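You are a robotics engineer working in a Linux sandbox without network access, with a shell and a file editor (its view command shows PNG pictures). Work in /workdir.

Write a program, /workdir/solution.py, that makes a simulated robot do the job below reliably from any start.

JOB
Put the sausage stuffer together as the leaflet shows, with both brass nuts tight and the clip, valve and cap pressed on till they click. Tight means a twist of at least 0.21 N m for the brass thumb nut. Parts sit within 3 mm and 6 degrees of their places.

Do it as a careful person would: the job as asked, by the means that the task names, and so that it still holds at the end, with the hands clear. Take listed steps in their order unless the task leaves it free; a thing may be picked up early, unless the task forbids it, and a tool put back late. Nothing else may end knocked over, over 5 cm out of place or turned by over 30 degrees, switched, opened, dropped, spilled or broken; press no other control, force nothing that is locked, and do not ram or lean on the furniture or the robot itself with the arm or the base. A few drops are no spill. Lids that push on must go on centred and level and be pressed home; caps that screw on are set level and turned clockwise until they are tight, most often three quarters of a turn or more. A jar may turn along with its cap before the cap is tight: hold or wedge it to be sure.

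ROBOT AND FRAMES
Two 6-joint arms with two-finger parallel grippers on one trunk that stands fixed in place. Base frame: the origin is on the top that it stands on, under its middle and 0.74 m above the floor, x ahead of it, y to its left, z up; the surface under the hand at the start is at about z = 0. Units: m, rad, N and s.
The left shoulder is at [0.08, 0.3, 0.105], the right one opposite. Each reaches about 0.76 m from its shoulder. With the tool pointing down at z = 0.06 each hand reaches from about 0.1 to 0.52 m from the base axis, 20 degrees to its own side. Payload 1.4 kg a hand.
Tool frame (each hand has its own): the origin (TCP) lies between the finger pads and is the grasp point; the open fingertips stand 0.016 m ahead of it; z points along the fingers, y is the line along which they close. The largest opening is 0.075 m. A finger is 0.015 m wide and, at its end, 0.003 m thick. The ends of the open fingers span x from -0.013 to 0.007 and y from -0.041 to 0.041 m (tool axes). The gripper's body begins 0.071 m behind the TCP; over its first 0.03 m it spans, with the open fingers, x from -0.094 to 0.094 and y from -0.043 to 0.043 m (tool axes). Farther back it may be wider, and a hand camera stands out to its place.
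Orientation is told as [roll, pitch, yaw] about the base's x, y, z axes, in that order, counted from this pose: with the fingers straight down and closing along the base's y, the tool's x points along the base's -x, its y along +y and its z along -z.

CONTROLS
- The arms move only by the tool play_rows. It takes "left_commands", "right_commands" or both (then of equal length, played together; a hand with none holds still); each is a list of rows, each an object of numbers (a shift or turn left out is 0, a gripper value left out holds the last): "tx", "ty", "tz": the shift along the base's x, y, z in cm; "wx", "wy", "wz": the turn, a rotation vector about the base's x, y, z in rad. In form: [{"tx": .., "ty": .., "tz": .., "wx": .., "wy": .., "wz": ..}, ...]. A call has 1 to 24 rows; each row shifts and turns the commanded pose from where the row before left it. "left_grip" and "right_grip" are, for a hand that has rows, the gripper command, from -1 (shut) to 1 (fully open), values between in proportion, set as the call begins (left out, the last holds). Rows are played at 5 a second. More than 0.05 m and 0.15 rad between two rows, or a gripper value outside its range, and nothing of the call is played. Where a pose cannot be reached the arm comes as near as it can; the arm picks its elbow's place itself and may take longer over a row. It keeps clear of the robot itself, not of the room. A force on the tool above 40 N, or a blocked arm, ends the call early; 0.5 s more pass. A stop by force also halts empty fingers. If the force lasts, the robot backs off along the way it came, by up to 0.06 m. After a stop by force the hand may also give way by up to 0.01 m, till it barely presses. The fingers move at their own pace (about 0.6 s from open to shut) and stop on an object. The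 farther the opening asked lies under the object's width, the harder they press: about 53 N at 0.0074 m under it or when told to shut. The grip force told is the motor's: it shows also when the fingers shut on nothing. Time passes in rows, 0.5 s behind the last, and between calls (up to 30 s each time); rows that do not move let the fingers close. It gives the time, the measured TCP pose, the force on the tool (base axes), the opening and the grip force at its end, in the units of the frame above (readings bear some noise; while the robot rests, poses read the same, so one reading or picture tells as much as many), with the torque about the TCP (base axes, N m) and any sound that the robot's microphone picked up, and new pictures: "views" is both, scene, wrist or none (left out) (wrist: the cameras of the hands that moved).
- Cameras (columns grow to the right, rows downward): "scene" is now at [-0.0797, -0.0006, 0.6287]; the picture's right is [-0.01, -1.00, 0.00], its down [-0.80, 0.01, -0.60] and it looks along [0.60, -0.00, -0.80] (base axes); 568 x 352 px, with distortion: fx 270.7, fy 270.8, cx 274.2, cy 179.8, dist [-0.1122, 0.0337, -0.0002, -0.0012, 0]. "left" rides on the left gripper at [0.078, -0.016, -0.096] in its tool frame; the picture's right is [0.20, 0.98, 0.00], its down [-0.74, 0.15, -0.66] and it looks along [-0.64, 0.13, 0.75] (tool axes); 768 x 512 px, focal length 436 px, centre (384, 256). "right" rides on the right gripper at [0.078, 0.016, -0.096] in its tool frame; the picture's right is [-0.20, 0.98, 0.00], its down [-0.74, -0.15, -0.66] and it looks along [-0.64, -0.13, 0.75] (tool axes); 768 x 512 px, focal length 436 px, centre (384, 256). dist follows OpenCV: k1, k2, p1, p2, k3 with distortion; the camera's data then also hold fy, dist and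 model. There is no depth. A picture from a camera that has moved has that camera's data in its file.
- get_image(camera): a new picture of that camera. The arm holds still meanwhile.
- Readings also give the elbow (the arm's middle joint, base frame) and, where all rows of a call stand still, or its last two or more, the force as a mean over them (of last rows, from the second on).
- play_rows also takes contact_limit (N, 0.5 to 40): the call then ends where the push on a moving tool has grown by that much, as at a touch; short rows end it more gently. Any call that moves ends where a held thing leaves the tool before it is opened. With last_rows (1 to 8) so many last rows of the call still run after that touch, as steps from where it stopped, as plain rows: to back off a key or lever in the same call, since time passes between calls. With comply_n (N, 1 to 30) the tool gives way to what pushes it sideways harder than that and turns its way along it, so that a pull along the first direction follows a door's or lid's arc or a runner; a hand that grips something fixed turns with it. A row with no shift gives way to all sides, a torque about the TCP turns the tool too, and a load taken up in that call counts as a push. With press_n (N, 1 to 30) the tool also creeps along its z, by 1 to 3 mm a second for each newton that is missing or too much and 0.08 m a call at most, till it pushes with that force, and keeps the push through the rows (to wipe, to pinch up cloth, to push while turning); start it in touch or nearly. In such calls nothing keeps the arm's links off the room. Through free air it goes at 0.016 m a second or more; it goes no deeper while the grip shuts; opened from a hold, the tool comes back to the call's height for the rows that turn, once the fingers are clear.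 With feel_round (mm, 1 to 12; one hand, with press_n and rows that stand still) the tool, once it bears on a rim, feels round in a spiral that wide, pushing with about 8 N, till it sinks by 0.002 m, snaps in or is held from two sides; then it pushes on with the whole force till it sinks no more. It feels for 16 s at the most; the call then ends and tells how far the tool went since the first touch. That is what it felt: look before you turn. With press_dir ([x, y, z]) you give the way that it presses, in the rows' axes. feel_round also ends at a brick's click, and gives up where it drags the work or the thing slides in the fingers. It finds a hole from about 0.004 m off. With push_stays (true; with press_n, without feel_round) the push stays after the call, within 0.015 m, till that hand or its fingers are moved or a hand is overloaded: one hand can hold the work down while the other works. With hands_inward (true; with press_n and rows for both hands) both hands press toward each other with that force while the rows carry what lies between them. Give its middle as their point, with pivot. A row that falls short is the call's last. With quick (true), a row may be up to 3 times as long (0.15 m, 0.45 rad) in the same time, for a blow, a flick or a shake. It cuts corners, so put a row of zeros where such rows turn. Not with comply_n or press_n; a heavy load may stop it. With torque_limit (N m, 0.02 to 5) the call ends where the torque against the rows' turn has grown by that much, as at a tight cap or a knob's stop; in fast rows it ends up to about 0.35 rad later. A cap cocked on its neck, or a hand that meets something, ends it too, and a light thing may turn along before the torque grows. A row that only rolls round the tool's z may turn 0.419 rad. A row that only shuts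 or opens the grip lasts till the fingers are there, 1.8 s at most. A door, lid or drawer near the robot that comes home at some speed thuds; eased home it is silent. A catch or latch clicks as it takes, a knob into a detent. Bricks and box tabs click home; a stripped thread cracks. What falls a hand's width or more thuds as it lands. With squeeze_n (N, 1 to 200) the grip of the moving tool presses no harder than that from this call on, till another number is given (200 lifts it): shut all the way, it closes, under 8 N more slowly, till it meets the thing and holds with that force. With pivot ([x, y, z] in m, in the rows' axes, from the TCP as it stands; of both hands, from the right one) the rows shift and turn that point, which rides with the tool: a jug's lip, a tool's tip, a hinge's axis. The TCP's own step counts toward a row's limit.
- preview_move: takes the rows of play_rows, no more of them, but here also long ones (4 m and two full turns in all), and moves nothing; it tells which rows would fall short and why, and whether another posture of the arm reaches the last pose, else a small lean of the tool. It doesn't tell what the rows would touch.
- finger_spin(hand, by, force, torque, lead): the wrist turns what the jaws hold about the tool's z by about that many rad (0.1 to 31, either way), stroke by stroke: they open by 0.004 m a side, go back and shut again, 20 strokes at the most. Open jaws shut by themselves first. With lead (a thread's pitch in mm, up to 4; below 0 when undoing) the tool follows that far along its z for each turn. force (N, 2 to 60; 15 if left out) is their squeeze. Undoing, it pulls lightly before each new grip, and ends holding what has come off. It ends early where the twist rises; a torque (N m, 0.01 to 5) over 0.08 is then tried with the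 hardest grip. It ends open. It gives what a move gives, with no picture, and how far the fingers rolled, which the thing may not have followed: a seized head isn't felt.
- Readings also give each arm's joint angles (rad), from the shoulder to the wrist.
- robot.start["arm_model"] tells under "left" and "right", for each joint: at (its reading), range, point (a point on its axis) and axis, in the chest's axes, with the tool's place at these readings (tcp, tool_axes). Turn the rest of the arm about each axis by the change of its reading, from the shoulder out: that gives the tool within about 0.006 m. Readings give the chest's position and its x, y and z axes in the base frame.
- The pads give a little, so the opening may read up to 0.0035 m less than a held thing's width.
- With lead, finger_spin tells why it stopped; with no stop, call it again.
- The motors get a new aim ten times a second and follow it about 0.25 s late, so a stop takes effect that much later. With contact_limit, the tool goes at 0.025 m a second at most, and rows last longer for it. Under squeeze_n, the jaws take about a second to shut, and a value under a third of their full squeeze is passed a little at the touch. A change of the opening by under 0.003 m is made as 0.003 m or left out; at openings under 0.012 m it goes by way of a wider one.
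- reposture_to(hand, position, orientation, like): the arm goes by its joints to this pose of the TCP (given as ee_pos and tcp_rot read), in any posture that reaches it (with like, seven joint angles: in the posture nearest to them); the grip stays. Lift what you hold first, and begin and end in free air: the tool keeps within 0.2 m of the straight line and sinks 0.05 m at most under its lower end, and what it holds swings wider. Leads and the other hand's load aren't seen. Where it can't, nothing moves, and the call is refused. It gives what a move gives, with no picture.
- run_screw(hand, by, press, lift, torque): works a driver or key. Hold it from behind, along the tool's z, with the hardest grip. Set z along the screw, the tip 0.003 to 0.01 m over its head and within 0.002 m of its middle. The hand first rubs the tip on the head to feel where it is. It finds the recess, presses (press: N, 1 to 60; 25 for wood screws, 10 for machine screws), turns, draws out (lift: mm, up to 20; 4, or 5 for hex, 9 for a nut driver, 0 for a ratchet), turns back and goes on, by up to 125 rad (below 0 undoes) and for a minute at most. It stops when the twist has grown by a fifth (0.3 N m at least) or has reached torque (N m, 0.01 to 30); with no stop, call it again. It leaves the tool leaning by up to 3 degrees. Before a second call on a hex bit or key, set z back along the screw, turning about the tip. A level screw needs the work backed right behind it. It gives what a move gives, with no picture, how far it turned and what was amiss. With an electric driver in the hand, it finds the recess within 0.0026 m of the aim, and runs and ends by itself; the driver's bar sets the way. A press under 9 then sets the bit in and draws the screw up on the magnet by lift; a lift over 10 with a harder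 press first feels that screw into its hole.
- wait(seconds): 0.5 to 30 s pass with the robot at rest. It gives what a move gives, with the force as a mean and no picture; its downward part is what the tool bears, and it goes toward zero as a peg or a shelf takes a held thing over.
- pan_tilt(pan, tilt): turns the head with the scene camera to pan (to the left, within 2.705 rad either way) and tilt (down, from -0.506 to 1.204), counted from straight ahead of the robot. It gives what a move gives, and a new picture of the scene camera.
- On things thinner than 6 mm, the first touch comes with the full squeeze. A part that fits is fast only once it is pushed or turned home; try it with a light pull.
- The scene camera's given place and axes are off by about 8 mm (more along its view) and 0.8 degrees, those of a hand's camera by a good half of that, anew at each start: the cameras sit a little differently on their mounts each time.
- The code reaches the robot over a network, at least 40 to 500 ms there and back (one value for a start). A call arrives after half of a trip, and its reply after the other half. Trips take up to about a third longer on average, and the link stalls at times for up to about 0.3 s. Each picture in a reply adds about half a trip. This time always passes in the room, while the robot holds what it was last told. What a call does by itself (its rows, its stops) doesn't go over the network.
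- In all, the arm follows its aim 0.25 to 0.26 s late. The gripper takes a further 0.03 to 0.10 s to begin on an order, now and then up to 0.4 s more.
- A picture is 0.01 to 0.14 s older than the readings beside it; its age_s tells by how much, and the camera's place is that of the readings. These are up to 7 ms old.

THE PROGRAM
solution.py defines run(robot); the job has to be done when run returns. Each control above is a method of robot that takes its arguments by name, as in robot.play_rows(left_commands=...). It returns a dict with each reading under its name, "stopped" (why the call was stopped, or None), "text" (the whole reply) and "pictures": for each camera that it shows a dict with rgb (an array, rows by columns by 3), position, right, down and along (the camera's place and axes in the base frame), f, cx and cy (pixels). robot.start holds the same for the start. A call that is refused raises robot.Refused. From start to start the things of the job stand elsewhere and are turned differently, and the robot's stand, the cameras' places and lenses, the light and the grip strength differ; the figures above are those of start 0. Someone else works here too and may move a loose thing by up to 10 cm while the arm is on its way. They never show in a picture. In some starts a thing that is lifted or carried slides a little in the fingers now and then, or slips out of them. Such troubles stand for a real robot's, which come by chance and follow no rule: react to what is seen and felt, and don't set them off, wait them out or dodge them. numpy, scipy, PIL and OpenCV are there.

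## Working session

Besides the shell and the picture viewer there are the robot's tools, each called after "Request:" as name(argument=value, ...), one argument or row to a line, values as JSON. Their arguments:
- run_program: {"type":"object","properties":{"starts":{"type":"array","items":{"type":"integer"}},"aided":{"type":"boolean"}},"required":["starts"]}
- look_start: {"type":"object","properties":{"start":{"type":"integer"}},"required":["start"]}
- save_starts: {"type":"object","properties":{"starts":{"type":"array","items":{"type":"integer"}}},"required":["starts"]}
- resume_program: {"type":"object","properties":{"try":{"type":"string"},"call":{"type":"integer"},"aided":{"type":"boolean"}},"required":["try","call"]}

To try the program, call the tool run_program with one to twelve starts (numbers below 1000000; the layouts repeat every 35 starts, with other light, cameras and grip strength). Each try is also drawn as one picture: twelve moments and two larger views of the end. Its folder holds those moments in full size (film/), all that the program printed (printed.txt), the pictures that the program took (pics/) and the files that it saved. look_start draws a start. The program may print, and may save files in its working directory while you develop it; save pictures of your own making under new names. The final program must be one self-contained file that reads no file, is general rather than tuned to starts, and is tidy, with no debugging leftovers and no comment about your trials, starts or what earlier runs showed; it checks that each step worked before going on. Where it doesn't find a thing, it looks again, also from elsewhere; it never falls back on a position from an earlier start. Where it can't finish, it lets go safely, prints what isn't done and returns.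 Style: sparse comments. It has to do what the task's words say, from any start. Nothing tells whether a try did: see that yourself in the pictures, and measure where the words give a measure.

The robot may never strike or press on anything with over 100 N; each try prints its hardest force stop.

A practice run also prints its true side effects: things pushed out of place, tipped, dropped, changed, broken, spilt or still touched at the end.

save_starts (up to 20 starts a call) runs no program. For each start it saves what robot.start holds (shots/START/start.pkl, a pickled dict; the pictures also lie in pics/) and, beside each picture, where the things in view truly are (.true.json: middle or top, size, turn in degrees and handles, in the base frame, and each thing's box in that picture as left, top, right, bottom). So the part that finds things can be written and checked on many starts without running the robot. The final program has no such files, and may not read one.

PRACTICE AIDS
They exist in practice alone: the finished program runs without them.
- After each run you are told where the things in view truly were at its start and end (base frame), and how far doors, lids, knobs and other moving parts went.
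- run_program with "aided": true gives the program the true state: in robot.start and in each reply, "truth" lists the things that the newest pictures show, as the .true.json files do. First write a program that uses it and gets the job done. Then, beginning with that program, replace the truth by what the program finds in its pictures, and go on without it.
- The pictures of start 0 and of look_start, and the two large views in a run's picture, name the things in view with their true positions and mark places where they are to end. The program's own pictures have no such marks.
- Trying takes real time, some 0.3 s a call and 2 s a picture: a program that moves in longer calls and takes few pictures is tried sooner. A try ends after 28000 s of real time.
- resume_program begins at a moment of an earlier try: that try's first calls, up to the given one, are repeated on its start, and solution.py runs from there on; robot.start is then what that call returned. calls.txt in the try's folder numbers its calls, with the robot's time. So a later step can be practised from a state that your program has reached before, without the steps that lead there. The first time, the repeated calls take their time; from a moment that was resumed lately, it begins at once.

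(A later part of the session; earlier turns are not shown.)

```bash
cd /workdir; cat src/j_plan.py src/k_steps.py
```

```text
# ---------------------------------------------------------------- planning paths, views and grasps

CRUISING_GAP, LEAST_GAP = 0.014, 0.0012
APPROACH, NEAR = 0.075, 0.028
NARROW, RELEASE = 0.007, 0.003
STOPOVER, DEAD_END = 2.5, 25
PAD_CORNERS = np.array([(-9, -14), (7, 15.5)])
HAND_CORNERS = np.array([(-0.008, 0.016, 1), (0.007, 0.016, 1), (-0.066, -0.059, 1), (-0.098, -0.067, 1),
                         (0.092, -0.086, 1)])

Hold = collections.namedtuple('Hold', 'arm tool site turn')
Move = collections.namedtuple('Move', 'body hold stopover')


def backed(T, distance):
    return T @ pose(-distance * EZ)


def detours(arm, ends, count, rng):
    """Joint angles scattered about the straight way between two postures, mostly above it."""
    between = ends[0] + np.clip(rng.uniform(-0.4, 1.4, (count, 1)), 0, 1) * (ends[1] - ends[0])
    scale = rng.uniform(0.05, 1, (count, 1))
    moved = shifted(forward(arm.side, between), scale * rng.normal((0, 0, 0.1), (0.11, 0.11, 0.06), (count, 3)))
    bent = between + scale * (rng.normal(0, 0.2, (count, 6)) / JOINT_WEIGHT ** 0.6 + (0, -0.3, -0.15, 0, 0, 0))
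    return np.r_[inverse(arm.side, moved), bent]


def plan_path(world, arm, goal):
    """Tool poses along straight joint moves that keep clear of everything; a lazy roadmap finds the corners."""
    load = apply(arm.held.local, arm.held.shape.cloud) if arm.held else None
    ends = np.array([arm.angles, inverse(arm.side, goal)])
    within_limits(ends[1])

    def margins(tools):
        return np.c_[world.clearance(arm, tools, arm.width, load), world.altitude(tools, arm.width, load)]

    def between(a, b, step):
        return forward(arm.side, np.linspace(a, b, int(abs((b - a) * JOINT_WEIGHT).max() / step) + 2)[1:])

    def free(tools):
        leeway = end_margins - 1.5 * MM + 0.2 * norm(tools[:, None, :3, 3] - end_poses[:, :3, 3])[..., None]
        good = (margins(tools) >= np.minimum(leeway.min(1), (CRUISING_GAP, world.floor))).all(1)
        if arm.held and arm.held.kind == 'barrel':
            good &= (tools @ arm.held.local)[:, 2, 2] > np.cos(28 * DEG)
        return good

    end_poses, rng = forward(arm.side, ends), np.random.default_rng(0)
    end_margins, nodes, checked = margins(end_poses), ends, {}
    exits = [exit for d in (0.025, 0.05, 0.09, 0.14) for exit in (shifted(end_poses, d * EZ), backed(end_poses, d))]
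    for count in (0, 20, 60, 150, 300):
        extra = detours(arm, ends, count, rng) if count else inverse(arm.side, np.concatenate(exits))
        extra = extra[arm.calibration.room(extra) > 0.04]
        for batch in np.array_split(extra, len(extra) // 50 + 1):
            nodes = np.r_[nodes, batch[free(forward(arm.side, batch))]] if len(batch) else nodes
        lengths = norm((nodes[:, None] - nodes) * JOINT_WEIGHT) + 0.05
        for (i, j), passable in checked.items():
            lengths[i, j] = lengths[j, i] = lengths[i, j] * passable
        for _ in range(40 + count):
            before = csgraph.dijkstra(lengths ** (1.5 if count > 20 else 1), indices=1, return_predecessors=True)[1]
            route = [0]
            while before[route[-1]] >= 0:
                route.append(before[route[-1]])
            if len(route) == 1:
                break
            for i, j in zip(route, route[1:]):
                if (i, j) not in checked:
                    checked[i, j] = free(between(nodes[i], nodes[j], 0.02)).all()
                if not checked[i, j]:
                    lengths[i, j] = lengths[j, i] = 0
                    break
            else:
                legs = [between(nodes[i], nodes[j], 0.035 if arm.held else 0.05) for i, j in zip(route, route[1:])]
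                return [T for leg in legs for T in (*leg, leg[-1])][:-1]
    raise Trouble('there is no free path')


def reach_cost(arm, tools, lenience=0):
    """A cost for being near a joint's limit at any of the poses along the last but two axis."""
    room = arm.calibration.room(inverse(arm.side, tools)).min(-1)
    return np.where(room > 0.045 - 0.035 * lenience, np.maximum(1 - room / 0.25, 0) ** 2 * 2.5, np.inf)


def gap_cost(gap, lenience=0):
    return np.where(gap > LEAST_GAP - 2 * MM * lenience, np.maximum(1 - gap / (6 * MM), 0) ** 2 * 4, np.inf)


def clutter_cost(world, tools, opening):
    return np.clip(-np.minimum(*(world.altitude(backed(tools, d), opening) for d in (0, 0.03))) / 0.003, 0, 8)


def mishap_cost(world, tools):
    """A cost for tool poses like those at which something went wrong before."""
    cost = np.zeros(len(tools))
    for T in world.mishaps:
        apart = norm(tools[:, :3, 3] - T[:3, 3]) / 0.03, norm((tools[:, :3, :3] - T[:3, :3]).reshape(-1, 9)) / 0.6
        cost += 2 * np.exp(-apart[0] ** 2 - apart[1] ** 2)
    return cost


def plan_view(world, arm, marks, distance, unlike=(), subject=None, others=None, berth=0.04):
    """A tool pose whose camera shows the marks, from a direction unlike the given ones."""
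    middle = marks.mean(0)
    heading = np.arctan2(*(middle - shoulder(arm.side))[1::-1])
    grid = np.array(list(itertools.product(
        np.arange(-100, 101, 25), np.arange(-20, 81, 16), (-35, 0, 35), (-0.35, 0, 0.35), (1, 1.25, 1.5))))
    R = rz(heading) @ rx(grid[:, 2] * DEG) @ ry(-grid[:, 1] * DEG) @ rz(grid[:, 0] * DEG) @ TOOL_DOWN
    rays = unit(np.c_[grid[:, 3], np.full(len(grid), -0.27), np.ones(len(grid))]) @ arm.camera.local[:3, :3].T
    sights = np.einsum('nij,nj->ni', R, rays)
    tools = pose(middle - sights * distance * grid[:, 4:] - R @ arm.camera.local[:3, 3], R)
    cost = reach_cost(arm, tools[:, None]) + 0.3 * norm((inverse(arm.side, tools) - arm.angles) * JOINT_WEIGHT)
    cost += 1.5 * (grid[:, 4] - 1) + abs(grid[:, 3]) + 2 * (sights[:, 2] + 0.72) ** 2
    for direction in unlike:
        cost += 2.5 * (sights @ unit(direction)) ** 2
    order = np.argsort(cost)[:np.isfinite(cost).sum()]
    best, best_cost = None, np.inf
    for batch in np.split(order, range(60, len(order), 60)):
        if not len(batch) or cost[batch[0]] > best_cost:
            break
        batch = batch[world.altitude(tools[batch], arm.width) > world.floor + 0.01]
        for k in batch[world.clearance(arm, tools[batch], arm.width, others=others, berth=berth) > 0.018]:
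            if cost[k] < best_cost:
                camera = tools[k] @ arm.camera.local
                blockers = world.blockers(camera, subject)
                blockers[world.arms.index(arm)] = hand_mesh(arm.gap_mm), inv(arm.camera.local)
                p = apply(inv(camera), marks)
                lost = hidden(p, blockers, 4 * MM) | (abs(p[:, :2]) > p[:, 2:] * (0.82, 0.54)).any(1)
                if lost.mean() < 0.8 and cost[k] + 5 * lost.mean() < best_cost:
                    best, best_cost = tools[k], cost[k] + 5 * lost.mean()
    return best


class Grasps:
    """All the tool poses, in a part's frame, that pinch it at one of its sites."""

    def __init__(self, shape):
        poses, details, sites = [], [], []
        leans, offsets = np.arange(-170, 181, 10), list(itertools.product((-5, -1, 3), (5, 9, 12, 14.5, 17)))
        if shape.mesh.radius < 0.013:
            offsets = list(itertools.product(np.arange(-7, 6, 1.5), np.arange(9, 18, 1.5)))
        for site, flip, lean in itertools.product(shape.sites, (1, -1)[:1 + (len(shape.alike) == 1)],
                                                  leans[abs(leans) <= shape.lean]):
            y = flip * np.asarray(site.axis)
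            z = rot(y * lean * DEG) @ -EZ
            x = np.cross(y, z)
            face = np.array([u * site.half_length * np.cross(y, EZ) + v * site.half_height * EZ
                             for u in np.linspace(-1, 1, 9) for v in np.linspace(-1, 1, 9)]) @ np.c_[x, z]
            for offset in offsets:
                depth = np.minimum(face + offset - PAD_CORNERS[0], PAD_CORNERS[1] - face - offset).min(1)
                touch = face[depth > 1.5]
                if len(touch) and np.ptp(touch, axis=0).max() > 3:
                    weak = np.maximum(1 - norm(np.ptp(touch, axis=0)) / 14, 0) + np.maximum(1 - depth.max() / 6, 0)
                    cost = site.cost + 2 * weak ** 2 + min(abs(lean) / 50, 1.7) ** 2
                    cost += 0.02 * norm(np.subtract(offset, (-1, 6)))
                    poses.append(pose((site.centre - np.c_[x, z] @ offset) * MM, np.c_[x, y, z]))
                    details.append((site.width * MM, cost))
                    sites.append(site)
        poses, details = np.array(poses), np.array(details)
        keep = np.ones(len(poses), bool)
        for width, distance in itertools.product(set(details[:, 0]), (0, 0.012, 0.03)):
            for k in np.array_split(np.flatnonzero(keep & (details[:, 0] == width)), len(poses) // 200 + 1):
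                balls = placed_balls(backed(poses[k], distance), hand_balls(round(self.opening(width) / MM)))
                keep[k] = (shape.distance(balls[..., :3]) - balls[..., 3]).min(1) > 2 * MM
        self.poses, self.widths, self.costs = poses[keep], *details[keep].T
        self.sites = list(itertools.compress(sites, keep))

    @staticmethod
    def opening(width):
        return min(width + 0.014, FULL_OPENING)


@functools.lru_cache()
def grasps_of(shape):
    return Grasps(shape)


class Holds:
    """What it costs to take or leave a part at some poses with each grasp; collisions are checked on demand."""

    def __init__(self, world, arm, body, parts, rise, picking, holds=None, widths=None, ignore=()):
        grasps = grasps_of(body.shape)
        self.world, self.arm, self.parts, self.rise, self.picking = world, arm, parts, rise, picking
        self.holds, self.widths = (grasps.poses, grasps.widths) if holds is None else (holds, widths)
        self.lenience = holds is not None
        self.backs, self.ignore = (0.012, 0.035, APPROACH) if picking else (0.012, 0.04), (body, *ignore)
        upward = np.einsum('pi,hij->phj', parts[:, 2, :3], self.holds[:, :3]) + parts[:, None, 2, 3:] * (0, 0, 0, 1)
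        lowest = (upward[..., [0, 2, 3]] @ HAND_CORNERS.T).min(-1) - abs(upward[..., 1]) * (self.widths / 2 + 0.008)
        self.cost, self.checked = np.full(lowest.shape, np.inf, np.float32), np.zeros(lowest.shape, bool)
        rows, columns = np.nonzero((upward[..., 2] < -0.15) & (lowest > LEAST_GAP - 3 * MM * self.lenience))
        tools = parts[rows] @ self.holds[columns]
        stations = np.stack([tools, shifted(tools, rise), backed(tools, self.backs[-1])], 1)
        self.cost[rows, columns] = (reach_cost(arm, stations, self.lenience) + 0.5 * (1 + upward[rows, columns, 2])
                                    + mishap_cost(world, tools))
        self.least = self.cost.min(0)

    def gaps(self, tools, width, opening):
        stations = [(backed(tools, d), opening) for d in (0, *self.backs)]
        stations += [(shifted(tools, t * self.rise), width) for t in (0.5, 1)]
        gap, parked = np.full(len(tools), FAR), [forward(-self.arm.side, PARKED)]
        for poses, jaws in stations:
            left = gap > -2 * MM * self.lenience
            if left.any():
                gap[left] = np.minimum(gap[left], self.world.clearance(
                    self.arm, poses[left], jaws, ignore=self.ignore, others=parked, taper=12 if self.picking else 30))
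        return gap

    def confirm(self, rows, columns):
        fresh = ~self.checked[rows, columns]
        for width in set(self.widths[columns[fresh]]):
            k = fresh & (self.widths[columns] == width)
            tools = self.parts[rows[k]] @ self.holds[columns[k]]
            if self.picking:
                cost = gap_cost(self.gaps(tools, width, Grasps.opening(width)))
                tight = cost > 1.5
                cost[tight] = np.minimum(cost[tight], 1.5 + gap_cost(self.gaps(tools[tight], width, width + NARROW)))
            else:
                cost = gap_cost(self.gaps(tools, width, width + RELEASE) + 0.7 * MM, self.lenience)
            self.cost[rows[k], columns[k]] += cost + clutter_cost(self.world, tools, width)
        self.checked[rows, columns] = True
        self.least[columns] = self.cost[:, columns].min(0)


def cheapest(base, *ends):
    """The grasp that costs least at all ends together: its cost, its index and the pose to use at each end."""
    while True:
        total = base + sum(end.least for end in ends)
        order = np.argsort(total)[:min(24, np.isfinite(total).sum())]
        if not len(order):
            return np.inf, None, None
        rows = [end.cost[:, order].argmin(0) for end in ends]
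        if all(end.checked[r[0], order[0]] for end, r in zip(ends, rows)):
            return total[order[0]], order[0], [r[0] for r in rows]
        for end, r in zip(ends, rows):
            end.confirm(r, order)


def free_spots(world, body):
    """Places on the table, within easy reach, that leave room round a part."""
    spots = np.array(list(itertools.product(np.arange(0.14, 0.47, 0.02), np.arange(-0.38, 0.39, 0.02), [0.01])))
    room = np.min([norm(spots[:, :2] - shoulder(side)[:2]) - 0.11 for side in (1, -1)], 0)
    room = np.minimum(room, ground_value(ndimage.distance_transform_edt(world.relief == 0) * GROUND_CELL, spots) - 0.02)
    for other in world.bodies:
        if other.known and other is not body:
            room = np.minimum(room, cKDTree(apply(other.T, other.shape.cloud)[:, :2]).query(spots[:, :2])[0])
    spare, chosen = room - body.shape.mesh.radius, []
    for k in np.argsort(0.1 * abs(spots[:, 0] - 0.3) - np.minimum(spare, 0.05)):
        if spare[k] > 0.018 and all(norm(spots[k] - c) > 0.075 for c in chosen):
            chosen.append(spots[k])
    return np.array(chosen[:12]).reshape(-1, 3) * (1, 1, 0)


def resting_poses(shape, spots, rests, step=30):
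    poses = []
    for rest in rests:
        centred = shifted(rest, apply(rest, shape.mesh.centre) * (-1, -1, 0))
        turns = rz(np.arange(0, 1 if shape.round and abs(rest[2, 2]) > 0.9 else 360, step) * DEG)
        poses += [pose(spot, R) @ centred for spot in spots for R in turns]
    return np.array(poses).reshape(-1, 4, 4)


def best_leg(body, starts, ends):
    """The cost of the best way to carry a part from one set of poses to another, and the hold for it."""
    grasps = grasps_of(body.shape)
    legs = [(*cheapest(grasps.costs, start, end), start) for start, end in zip(starts, ends)]
    cost, grasp, rows, start = min(legs, key=lambda leg: leg[0])
    if grasp is None:
        return np.inf, None
    turn = body.shape.alike[rows[0]]
    return cost, Hold(start.arm, turn @ grasps.poses[grasp], grasps.sites[grasp], turn)


def all_alike(body, poses):
    return (poses.reshape(-1, 1, 4, 4) @ body.shape.alike).reshape(-1, 4, 4)


def holds_at(world, body, T, rise, picking, ignore=()):
    return [Holds(world, arm, body, all_alike(body, T), rise, picking, ignore=ignore) for arm in world.arms]


def ways_to_leave(body, T):
    """The poses in which a part may be let go to end at a resting pose; a round one settles on its side by itself."""
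    if not body.shape.round or abs(T[2, 2]) > 0.9 or body.kind == 'rod':
        return T[None]
    tilts = (10 if body.kind == 'nut' else 25) * DEG * np.outer((0, -1, 1), np.cross(T[:3, 2], EZ))
    poses = [turned(T, tilt, apply(T, body.shape.mesh.centre)) for tilt in tilts]
    return np.array([shifted(P, (1 * MM - apply(P, body.shape.mesh.vertices)[:, 2].min()) * EZ) for P in poses])


def plan_stopover(world, body, picks, seats, limit):
    """The cheapest move to a free place on the table, counting the way on to the seats if any are given."""
    shape, costs = body.shape, grasps_of(body.shape).costs
    stops = resting_poses(shape, free_spots(world, body), shape.rests if shape.round else shape.rests[:1])
    journeys = []
    for T in stops:
        ways, there = ways_to_leave(body, T), holds_at(world, body, T, 0.03 * EZ, True)
        leaving = holds_at(world, body, ways, 0.03 * EZ, False) if len(ways) > 1 else there
        journeys.append((ways, (picks, leaving), (there, seats or there)))

    def hope(journey):
        first, second = (min((costs + a.least + b.least).min() for a, b in zip(*leg)) for leg in journey[1:])
        return STOPOVER + first + min(second, DEAD_END)

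    move, hopes = None, np.array([hope(journey) for journey in journeys])
    for _ in range(25):
        if not len(hopes) or hopes.min() >= limit:
            break
        k = hopes.argmin()
        ways, first, second = journeys[k]
        cost, hold = best_leg(body, *first)
        cost += STOPOVER + min(best_leg(body, *second)[0], DEAD_END)
        if cost < limit:
            limit, move = cost, Move(body, hold, ways)
        hopes = np.array([hope(journey) if old < limit else old for old, journey in zip(hopes, journeys)])
        hopes[k] = np.inf
    return move


def plan_move(world, body, seat, rise):
    """The next move toward seating a part: straight there, by way of the table, or clearing away a neighbour."""
    lift = lift_for(world, body)
    picks, seats = holds_at(world, body, body.T, lift, True), holds_at(world, body, seat, rise, False)
    cost, hold = best_leg(body, picks, seats)
    move = Move(body, hold, None) if hold else None
    if best_leg(body, picks, picks)[1]:
        least = best_leg(body, seats, seats)[0]
        if cost > least + STOPOVER:
            move = plan_stopover(world, body, picks, seats, cost) or move
        return move
    loose = [other for other in world.bodies if other.known and other.shape.sites and not other.fitted
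             and other is not body]
    loose.sort(key=lambda other: norm(other.middle - body.middle) - other.shape.mesh.radius)
    groups = [group for count in (1, 2) for group in itertools.combinations(loose[:4], count)]
    for group in sorted(groups, key=lambda group: world['rod'] in group):
        picks = holds_at(world, body, body.T, lift, True, group)
        for other in group if best_leg(body, picks, picks)[1] else ():
            picks = holds_at(world, other, other.T, lift_for(world, other), True)
            move = plan_stopover(world, other, picks, None, np.inf)
            if move:
                return move
    return None


def plan_nudge(world, body, seat):
    """The move that takes a part which is part way in by a short way to its seat, if there is one."""
    hold = best_leg(body, holds_at(world, body, body.T, 0 * EZ, True), holds_at(world, body, seat, 0 * EZ, False))[1]
    return hold and Move(body, hold, None)


def lift_for(world, body):
    """How far a part has to go straight up to come free of where it is."""
    heights = np.arange(0.02, 0.11, 0.005)
    gaps = np.full(len(heights), FAR)
    cloud = apply(body.T, body.shape.cloud) + heights[:, None, None] * EZ
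    for other in world.bodies:
        if other.known and other is not body and other.kind != 'leaflet':
            gaps = np.minimum(gaps, other.shape.distance(apply(inv(other.T), cloud)).min(1))
    return (heights[np.argmax(gaps > 6 * MM)] + 0.008) * EZ


# ---------------------------------------------------------------- the leaflet

class Step:
    """A part's seat on its parent, how far out of it the two first meet (mm) and the push that sends it home (N)."""

    def __init__(self, name, body, parent, seat, entry, push=0, way_out=EZ, clicks=False, aside=0, bearing=8,
                 askew=5.5):
        self.name, self.body, self.parent, self.push, self.clicks = name, body, parent, push, clicks
        self.local, self.entry, self.way_out = pose(np.multiply(seat, MM)), entry * MM, way_out
        self.nose, self.tried = way_out * (body.shape.mesh.vertices @ way_out).min(), False
        self.forward, self.bearing, self.askew, body.step = aside * MM, bearing, askew * DEG, self

    @property
    def seat(self):
        return self.parent.T @ self.local

    @property
    def out(self):
        return self.parent.T[:3, :3] @ self.way_out

    @property
    def aside(self):
        """How far to the front the part is first aimed, where a step in the seat guides it back."""
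        return -self.forward * self.seat[:3, 1]

    @property
    def rise(self):
        return self.out * (self.entry + 0.012)

    @property
    def height(self):
        return (self.body.T - self.seat)[:3, 3] @ self.out

    @property
    def turn(self):
        """Of the turns that leave the part alike, the one that it has on its seat."""
        alike = self.body.shape.alike
        return alike[np.einsum('nij,ij->n', alike[:, :3, :3], (inv(self.seat) @ self.body.T)[:3, :3]).argmax()]

    def error(self):
        """How far the part is from its seat, as a twist in the seat's axes."""
        twist = twist_between(self.seat, self.body.T @ inv(self.turn))
        twist[5] *= not self.body.shape.round
        return twist

    @property
    def dip(self):
        return min(self.entry - 1.5 * MM, 4 * MM)

    @property
    def engaged(self):
        error = self.error()
        return (norm(np.cross(error[:3], self.way_out)) < 5 * MM and norm(error[3:]) < 15 * DEG
                and -6 * MM < self.height < self.entry - 0.6 * self.dip)

    def seated(self):
        error = self.error()
        return (norm(np.cross(error[:3], self.way_out)) < 2.5 * MM and self.height < min(2.5 * MM, self.entry / 3)
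                and norm(error[3:]) < self.askew)


def leaflet_steps(world):
    frame, barrel, piston, yoke, rod = (world[kind] for kind in ('frame', 'barrel', 'piston', 'yoke', 'rod'))
    nuts = [body for body in world.bodies if body.kind == 'nut']
    return [Step('drip pan', world['pan'], frame, (0, -115, 14), 3.2, askew=2),
            Step('barrel', barrel, frame, (0, 0, 14), 12),
            Step('horn', world['horn'], barrel, (0, -46, 23.3), 34, aside=1.5, bearing=6),
            Step('clip', world['clip'], barrel, (0, -48.5, 32.2), 8.9, 32, clicks=True),
            Step('piston', piston, barrel, (0, 0, 73), 22, 12, askew=3),
            Step('valve', world['valve'], piston, VENT, 4.8, 32, clicks=True),
            Step('yoke', yoke, frame, (0, 0, 143.8), 27.2),
            Step('first nut', nuts[0], frame, (-70, 0, 153.6), 17.7),
            Step('second nut', nuts[1], frame, (70, 0, 153.6), 17.7),
            Step('rod', rod, yoke, (0, 0, -44.5), 89.5),
            Step('cap', world['cap'], rod, (0, 0, 119), 10.5, 32, clicks=True),
            Step('crank', world['crank'], yoke, (16, -43.9, 28.2), 24, way_out=-EY)]
```

```bash
cd /workdir; cat src/m_handle.py
```

```text
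# ---------------------------------------------------------------- handling parts

GENTLY = dict(contact_limit=12)


def travel(world, arm, goal, then=(), **options):
    """Takes a hand to a pose, provided that the robot will let it go on from there as planned."""
    for _ in range(4):
        path = plan_path(world, arm, goal)
        if arm.allowed(path) and (not len(then) or arm.allowed(path[::-1][::len(path) // 16 + 1][::-1] + list(then))):
            stopped = arm.cruise(path, **options)
            world.other(arm).crowded.clear()
            if stopped:
                raise Trouble(f'the {arm.name} arm was stopped on its way: {stopped}')
            return
        if world.clearance(arm, np.array([goal, *then]), arm.width, ignore=world.bodies).min() < -5 * MM:
            break
    world.mishaps.append(then[0] if len(then) else goal)
    raise Trouble(f'the {arm.name} arm would meet the robot')


def park(world, arm):
    if norm(arm.angles - PARKED) > 0.2:
        travel(world, arm, forward(arm.side, PARKED))


def marks_of(body):
    points = body.shape.cloud
    return apply(body.T, points[np.linspace(0, len(points) - 1, 16).astype(int)])


def go_and_see(world, arm, marks, distance, **wishes):
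    """Brings an arm's camera to where it shows the marks; False if there is no such place."""
    for _ in range(3):
        view = plan_view(world, arm, marks, distance, **wishes)
        if view is None:
            break
        try:
            travel(world, arm, view)
            return True
        except Trouble as trouble:
            note('no view', trouble)
            arm.crowded.append(inverse(arm.side, view))
    return False


def take_hold(world, body, hold):
    """Makes a part ride with the hand that has closed on it, lined up between the pads."""
    arm, site = hold.arm, hold.site
    body.origin, body.rivals = body.T if body.parent is None else body.origin, []
    body.put(body.guess(), 0, arm.calibration)
    centre = apply(hold.turn, np.multiply(site.centre, MM))
    lever = adjoint(pose(centre, inv(body.local)[:3, :3]))
    body.loosen(lever @ spread((0.5, 2, 0.5), (3, 1.5, 3)) @ lever.T)
    across = body.local[1, :3]
    rows, misses, widths = [np.r_[across, np.cross(centre, across)]], [-apply(body.local, centre)[1]], [0.3 * MM]
    for direction, half in ((np.cross(site.axis, EZ), site.half_length), (EZ, site.half_height)):
        if half > 2 and body.kind != 'horn':
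            direction = hold.turn[:3, :3] @ direction
            rows.append(np.r_[0, 0, 0, np.cross(direction, across)])
            misses.append(-direction @ across)
            widths.append(1.2 * DEG)
    rows = np.array(rows) / np.array(widths)[:, None]
    world.belief.absorb(arm.calibration.guess().inverse() @ body.guess(), rows.T @ rows,
                        rows.T @ np.divide(misses, widths))
    arm.held, arm.grasped, arm.held_width = body, centre, arm.width
    arm.changed_load()


def check_held(world, arm, shift=1.0, turn=2.5):
    """Looks at the part in a hand, allowing for it having slid between the pads."""
    if arm.empty:
        raise Trouble(f'the {arm.held.kind} has slipped out')
    arm.held.loosen(arm.sliding(shift, turn))
    world.look(arm, arm.held)


def approach_gap(world, arm, tool, opening):
    return world.clearance(arm, np.array([backed(tool, d) for d in (0, 0.006, 0.012, 0.02, 0.035)]), opening).min()


def best_opening(world, arm, tool, width):
    """The opening that leaves most room on both sides of the fingers."""
    openings = np.minimum(width + np.array([NARROW, 0.01, 0.014, 0.02, 0.028]), FULL_OPENING)
    return max(openings, key=lambda jaws: min(approach_gap(world, arm, tool, jaws), 7 * MM) - 0.02 * jaws)


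def reach_round(world, body, hold, onward):
    """Puts the open fingers round a part, correcting the aim from ever closer looks."""
    arm, planned = hold.arm, body.T @ hold.tool
    park(world, world.other(arm))
    opening = best_opening(world, arm, planned, hold.site.width * MM)
    travel(world, arm, backed(planned, APPROACH), [planned, shifted(planned, onward)], **arm.jaws(opening))
    for distance in (NEAR, 0.012):
        body.loosen(body.upright_spread((0.7, 0.7, 0.1), (0.1, 0.1, 1)))
        if body not in world.look(arm, body):
            raise Missing(body)
        if distance == NEAR and body.parent is None:
            Finder(world, world.latest, arm.camera).review(body)
        goal = body.T @ hold.tool
        note('pick', body.kind, twist_between(planned, goal), 'opening', opening / MM)
        if (norm(goal[:3, 3] - planned[:3, 3]) > 10 * MM or norm(twist_between(planned, goal)[3:]) > 15 * DEG
                or approach_gap(world, arm, goal, opening) < 0.3 * MM or reach_cost(arm, goal[None], 1) == np.inf):
            raise Trouble(f'the {body.kind} lies otherwise than planned for')
        arm.settle(backed(goal, distance), within=distance / 8, tries=2, **({} if distance == NEAR else GENTLY))
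    arm.glide(goal, 0.004, **GENTLY)
    arm.settle(goal, within=1.3 * MM, tries=2, **GENTLY)
    note('at grasp', arm.miss(goal, np.zeros(3)) @ goal[:3, :3] / MM)
    if norm(arm.miss(goal, np.zeros(3))) > 3 * MM:
        world.mishaps.append(goal)
        raise Trouble(f'the fingers did not get round the {body.kind}')
    return opening


def grasp(world, body, hold, onward):
    arm, opening = hold.arm, reach_round(world, body, hold, onward)
    arm.grip(0)
    note('width', arm.width / MM, hold.site.width)
    if not -4.5 < arm.width / MM - hold.site.width < 2.5 or arm.width < 1 * MM:
        arm.grip(opening)
        raise Trouble(f'the fingers did not close on the {body.kind}')
    take_hold(world, body, hold)


def pick(world, body, hold):
    arm, lift = hold.arm, lift_for(world, body)
    grasp(world, body, hold, lift)
    stopped = arm.glide(shifted(arm.T, lift), 0.006)
    if stopped:
        raise Trouble(f'the {body.kind} did not come up: {stopped}')
    check_held(world, arm, 0.5, 2)


def best_place(world, arm, places, rise):
    """Of some poses for a held part, the index of the one that it is best put at."""
    ends = Holds(world, arm, arm.held, places, rise, False, inv(arm.held.local)[None], np.array([arm.width]))
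    rows = cheapest(0, ends)[2]
    if rows is None:
        raise Trouble(f'the {arm.held.kind} cannot be put there as it is held')
    return rows[0]


def let_go(world, arm, parent=None):
    """Opens a hand as far as there is room and draws it back."""
    body = arm.held
    body.put(body.guess(), body.upright_spread(0.6, 1.2), parent)
    arm.held = None
    way = np.array([backed(arm.T, d) for d in (0, 0.012, 0.04)])
    openings = np.minimum(arm.width + np.array([0.016, 0.011, 0.007, 0.0045]), FULL_OPENING)
    roomy = [jaws for jaws in openings if world.clearance(arm, way, jaws, ignore=(body,)).min() > 1.5 * MM]
    arm.grip(roomy[0] if roomy else openings[-1])
    arm.changed_load()
    arm.retreat(way[2], 0.004)


def put_down(world, arm, places):
    """Stands the held part on the best of some free places."""
    body, places = arm.held, all_alike(arm.held, places)
    T = places[best_place(world, arm, places, 0.03 * EZ)]
    world.mishaps.append(T @ inv(body.local))
    travel(world, arm, shifted(T, 0.03 * EZ) @ inv(body.local))
    check_held(world, arm)
    arm.settle(shifted(T, 0.008 * EZ) @ inv(body.local), within=2 * MM, tries=2, **GENTLY)
    for _ in range(3):
        arm.glide(shifted(T, -0.001 * EZ) @ inv(body.local), 0.003, contact_limit=8)
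        note('put down', (body.T - T)[:3, 3] / MM)
        if (abs(body.middle - apply(T, body.shape.mesh.centre)) < (0.01, 0.01, 0.003)).all():
            break
        check_held(world, arm, 2, 4)
    else:
        if body.middle[2] - apply(T, body.shape.mesh.centre)[2] > 0.008:
            raise Trouble(f'something is in the way of the {body.kind}')
    world.mishaps.pop()
    let_go(world, arm)
    rest_on_table(world, body)
    if body not in world.look(arm, body):
        raise Missing(body)


def rest_on_table(world, body):
    """Takes in that a part has settled on the table in the nearest of its resting poses."""
    up = body.T[2, :3]
    ways = [rest @ turn for rest in body.shape.rests for turn in body.shape.alike]
    rest = max(ways, key=lambda T: T[2, :3] @ up)
    if body.shape.round and abs(rest[2, 2]) < 0.9:
        rest = rest @ pose(R=rz(swing(up * (1, 1, 0), rest[2, :3])[2]))
    fall = swing(body.T[:3, :3] @ rest[2, :3], EZ)
    level = turned(body.T, fall, body.middle)
    level[2, 3] = rest[2, 3] + 0.01 * (level[2, 3] - rest[2, 3] > 0.006)
    body.loosen(body.upright_spread((1.5, 1.5, 1), 3) * (1 + norm(fall) / (12 * DEG)) ** 2)
    world.belief.tie(body.guess(), level, body.upright_spread((300, 300, 0.3), (0.4, 0.4, 300)))


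def watch(world, arm, step, way):
    """Brings the other hand's camera to where it shows a seat from the side, clear of a hand's way."""
    observer, mouth = world.other(arm), apply(step.seat, step.nose) + step.entry * step.out
    marks = np.r_[marks_of(step.body)[::2], mouth + 0.012 * ALL_ROUND[::3, 0]]
    for berth in (0.045, 0.08):
        if not go_and_see(world, observer, marks, 0.22, unlike=[mouth - arm.camera.T[:3, 3]], subject=step.body,
                          others=[arm.T, *way], berth=berth):
            break
        if arm.allowed(way):
            return True
        arm.crowded.clear()
    park(world, observer)
    return False


class Insertion:
    """Guides a held part onto its seat, watched by both hands' cameras."""

    def __init__(self, world, arm, step):
        self.world, self.arm, self.step, self.body = world, arm, step, step.body
        self.watched, self.clicks_before, alike = False, world.clicks, step.body.shape.alike
        self.turn = step.turn if step.engaged else alike[best_place(world, arm, step.seat @ alike, step.rise)]

    def goal(self, height, aside=0):
        return shifted(self.step.seat @ self.turn, height * self.step.out + aside) @ inv(self.body.local)

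    @property
    def nose(self):
        return apply(self.body.local @ inv(self.turn), self.step.nose)

    @property
    def clicked(self):
        return self.step.clicks and self.world.clicks > self.clicks_before

    @property
    def home(self):
        return self.clicked if self.step.clicks else self.step.height < (12 if self.body.kind == 'nut' else 5) * MM

    def look(self):
        if self.arm.held and self.arm.empty:
            raise Trouble(f'the {self.body.kind} has slipped out')
        cameras = (self.arm, self.world.other(self.arm))[:1 + self.watched]
        seen = [self.body in self.world.look(arm, self.body, self.step.parent) for arm in cameras]
        note('look', self.step.name, self.step.error())
        return any(seen)

    def unsettle(self):
        for base in self.world.known:
            if self.step.parent.rides_on(base):
                base.loosen(base.upright_spread((0.2, 0.2, 0.03), (0.05, 0.05, 3 if base.kind == 'piston' else 0.3)))

    def touched(self):
        """Looks again, allowing for the arm, the part and the work having given way."""
        self.arm.calibration.bend()
        self.body.loosen(self.arm.sliding(0.3, 1))
        self.unsettle()
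        self.look()

    def check_hold(self):
        best_place(self.world, self.arm, (self.step.seat @ self.turn)[None], self.step.out * self.step.height)

    def hover(self):
        way = [self.goal(0), backed(self.goal(0), 0.04)]
        if not self.step.engaged:
            travel(self.world, self.arm, self.goal(self.step.entry + 0.012), way)
        check_held(self.world, self.arm)
        self.watched = watch(self.world, self.arm, self.step, way)

    def coax(self, strokes, centre=0):
        """Rubs the nose in a widening spiral over what it has met, till it sinks."""
        arm, step, effort = self.arm, self.step, 3
        sunk = min(step.height, step.entry) - 0.6 * step.dip - 1.5 * MM
        for k in range(strokes):
            goal = self.goal(step.height, centre + 0.17 * MM * k * rot(0.8 * k * step.out) @ step.seat[:3, 0])
            miss = arm.miss(goal, self.nose)
            pull = effort * miss / max(norm(miss), 1 * MM)
            stopped = arm.lean(arm.calibration.reading_for(goal) + arm.bias, pull - step.bearing * step.out, self.nose)
            note('   rub', k, miss @ step.seat[:3, :3] / MM, effort, step.error(), arm.force @ step.seat[:3, :3])
            if stopped or self.clicked or step.height < sunk:
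                break
            effort = np.clip(effort + np.clip(1.5 * arm.miss(goal, self.nose) @ unit(miss) / MM - 0.5, -2, 1.5), 0, 9)
        arm.relax()
        self.touched()
        note('coaxed', k, step.error())

    def enter(self):
        """Lines the part up and lowers it a little way in, feeling for the opening if it misses."""
        arm, step = self.arm, self.step
        for attempt in range(5):
            arm.settle(self.goal(step.entry + 0.007, step.aside), self.nose, 2 * MM, 2, **GENTLY)
            if not self.look():
                self.body.loosen(arm.sliding(4, 8))
                if not self.look():
                    raise Trouble(f'the {self.body.kind} does not show in the hand')
            self.check_hold()
            arm.glide(self.goal(step.entry + 0.003, step.aside), 0.002, **GENTLY)
            self.look()
            stopped = arm.glide(self.goal(step.entry - step.dip - 2 * MM, step.aside / 3), 0.0015, contact_limit=7)
            self.touched()
            note('probe', bool(stopped), 'in by', (step.entry - step.height) / MM)
            if not (step.engaged or self.clicked):
                self.coax(22 if attempt else 12)
            if step.engaged or self.clicked:
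                return
        raise Trouble(f'the {self.body.kind} does not go in')

    def slide(self):
        """Pushes the part lightly toward its seat, coaxing it past what stops it on the way."""
        arm, step, stalls = self.arm, self.step, 0
        while not self.clicked:
            before = step.height
            stopped = arm.glide(self.goal(-1.5 * MM), 0.003, contact_limit=10)
            self.touched()
            note('slid', bool(stopped))
            if self.body.kind == 'nut' or (step.height < 6 * MM if step.push else step.seated()):
                break
            if step.height > before - 2 * MM:
                stalls += 1
                if stalls > (3 if step.height > 8 * MM else 1):
                    break
                self.check_hold()
                self.coax(20, -arm.miss(self.goal(step.height), self.nose) * (stalls == 2))

    def press(self):
        """Pushes harder and harder, up to the step's force or a click."""
        arm, step, base = self.arm, self.step, self.arm.aim
        if self.clicked or not step.push:
            return
        for force in np.arange(6, 1.4 * step.push, 5):
            stopped = arm.lean(base, -force * step.out, self.nose)
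            note('pressed', force, arm.force, step.error())
            if stopped or self.clicked or arm.force @ step.out > step.push:
                break
        arm.relax()
        self.touched()

    def withdraw(self):
        self.arm.retreat(shifted(self.arm.T, (self.step.entry + 0.01 - self.step.height) * self.step.out), 0.003,
                         contact_limit=15)

    def run(self):
        """Gives whether the part is seen, or was heard, to be on its seat once the hand has let go."""
        world, step = self.world, self.step
        self.hover()
        step.tried = True
        for again in (True, False):
            if not step.engaged:
                try:
                    self.enter()
                except Trouble:
                    world.mishaps.append(self.goal(0))
                    self.withdraw()
                    raise
            self.slide()
            self.press()
            if self.home or not again:
                break
            self.withdraw()
        let_go(world, self.arm, step.parent)
        self.body.loosen(self.body.upright_spread((0.5, 0.5, 2), 1))
        if self.clicked:
            self.body.put(step.parent.guess() @ (step.local @ self.turn), spread(0.4, 1), step.parent)
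        self.unsettle()
        if not self.look() and not self.clicked:
            raise Missing(self.body)
        return self.clicked if step.clicks else step.seated()


class Screwing:
    """Turns a nut down its post in strokes about the upright, with the hand leaning as it has to."""

    TURNS = rz(-np.arange(48) * 7.5 * DEG)
    OPENING, SQUEEZE, DRAG, TIGHT = 0.038, 18, 0.17, 0.33

    def __init__(self, world, step):
        self.world, self.step, self.nut = world, step, step.body
        self.arm, self.tools = self.longest_stroke()

    def on_axis(self, height):
        return shifted(self.step.seat, height * self.step.out)

    def longest_stroke(self):
        """The arm and the tool poses, in the seat's frame, of the best clockwise stroke."""
        world, grasps, options = self.world, grasps_of(self.nut.shape), []
        leans = np.round(np.arctan2(grasps.poses[:, 1, 2], -grasps.poses[:, 2, 2]) / DEG)
        lowest = placed_balls(grasps.poses, hand_balls(30))[..., 2].min(1)
        for arm, lean in itertools.product(world.arms, np.unique(leans[abs(leans) < 75])):
            usable = np.flatnonzero((leans == lean) & (lowest > 3 * MM))
            if not len(usable):
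                continue
            k = usable[grasps.costs[usable].argmin()]
            tools = pose(R=self.TURNS) @ grasps.poses[k]
            placed, parked = self.on_axis(0) @ tools, [forward(-arm.side, PARKED)]
            good = arm.calibration.room(inverse(arm.side, np.stack([placed, shifted(placed, 0.012 * EZ)]))).min(0) > 0.1
            good &= mishap_cost(world, placed) < 1.5
            if good.any():
                good[good] = world.clearance(arm, placed[good], self.OPENING, ignore=[self.nut], others=parked,
                                             taper=30) > 2 * MM
            runs = ndimage.label(np.tile(good, 2))[0]
            if runs.any():
                run = np.flatnonzero(runs == np.bincount(runs)[1:].argmax() + 1)[:24] % len(tools)
                options.append((len(run) - 0.7 * grasps.costs[k], arm, tools[run]))
                note('stroke option', arm.name, lean, len(run), grasps.costs[k])
        if not options or max(len(option[2]) for option in options) < 5:
            raise Trouble('there is no room to turn the nut')
        return max(options, key=lambda option: option[0])[1:]

    def progress(self, tools):
        return np.argmin([norm(twist_between(self.arm.T, T)[3:]) for T in tools])

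    def swing_to(self, index):
        """Takes the open fingers round the nut to a pose of the stroke."""
        arm, tools = self.arm, self.on_axis(max(self.step.height, 0)) @ self.tools
        way = np.linspace(self.progress(tools), index, abs(self.progress(tools) - index) + 1).astype(int)
        if arm.follow(shifted(tools[way], 1 * MM * EZ), wait=2, rest=1, **arm.jaws(self.OPENING)):
            raise Trouble('the hand was stopped on its way round the nut')
        if norm(arm.miss(tools[index], np.zeros(3))) > 2.5 * MM:
            arm.settle(tools[index], within=2 * MM, tries=2)

    def take(self, squeeze):
        """Grips the nut at the start of a stroke and gives the stroke's poses."""
        self.swing_to(0)
        self.arm.grip(0, squeeze)
        if abs(self.arm.width - 0.0275) > 3 * MM:
            raise Trouble('the fingers did not close on the nut')
        return self.on_axis(max(self.step.height, 0) - 0.5 * MM) @ self.tools

    def twist(self, tools):
        """Turns through some poses and gives the twist that is left standing; None if the turn was cut short."""
        stopped = self.arm.follow(tools, free=False, rest=3)
        note('turned', self.progress(self.on_axis(0) @ self.tools), 'torque', self.arm.torque, 'force', self.arm.force, 'width', self.arm.width / MM)
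        return None if stopped else self.arm.torque @ self.step.out

    def measure(self):
        self.nut.loosen(spread((0.1, 0.1, 1), 0.1))
        self.arm.calibration.bend()
        self.world.look(self.arm, self.nut, self.step.parent)
        note('look', self.step.error(), [t['centre'] + [t['yaw']] for t in DEV['reply'].get('truth', []) if 'nut' in t['name']])

    def run_down(self):
        """Turns with a light grip, which slips when the nut has landed."""
        for count in range(int(12 * len(self.TURNS) / len(self.tools))):
            twist = self.twist(self.take(self.SQUEEZE))
            dragging = twist is None or twist > self.DRAG
            if dragging or count % 2:
                self.measure()
            if self.step.height < (3 if dragging else 1) * MM:
                return
        raise Trouble('the nut does not run down its thread')

    def tighten(self):
        """Turns with the full grip, bit by bit, and lets go while the twist stands."""
        for _ in range(int(3 * len(self.TURNS) / len(self.tools))):
            tools, firm = self.take(200), 0
            for k in range(1, len(tools), 3):
                twist = self.twist(tools[k:k + 3])
                if twist is None:
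                    break
                firm = firm + 1 if twist > self.TIGHT else 0
                if firm == 2:
                    self.arm.grip(self.OPENING)
                    return
        raise Trouble('the nut does not get tight')

    def run(self):
        world, arm, step = self.world, self.arm, self.step
        door = arm.calibration.room(inverse(arm.side, backed(step.seat @ self.tools, APPROACH))).argmax()
        self.nut.put(step.parent.guess() @ (inv(step.parent.T) @ self.on_axis(step.height)), spread(0.5, 0.5), step.parent)
        reach_round(world, self.nut, Hold(arm, self.tools[door], self.nut.shape.sites[0], np.eye(4)), 0 * EZ)
        try:
            self.run_down()
            self.tighten()
        finally:
            self.swing_to(door)
            arm.glide(backed(arm.T, 0.04), 0.006)
        self.measure()
        return step.seated()
```

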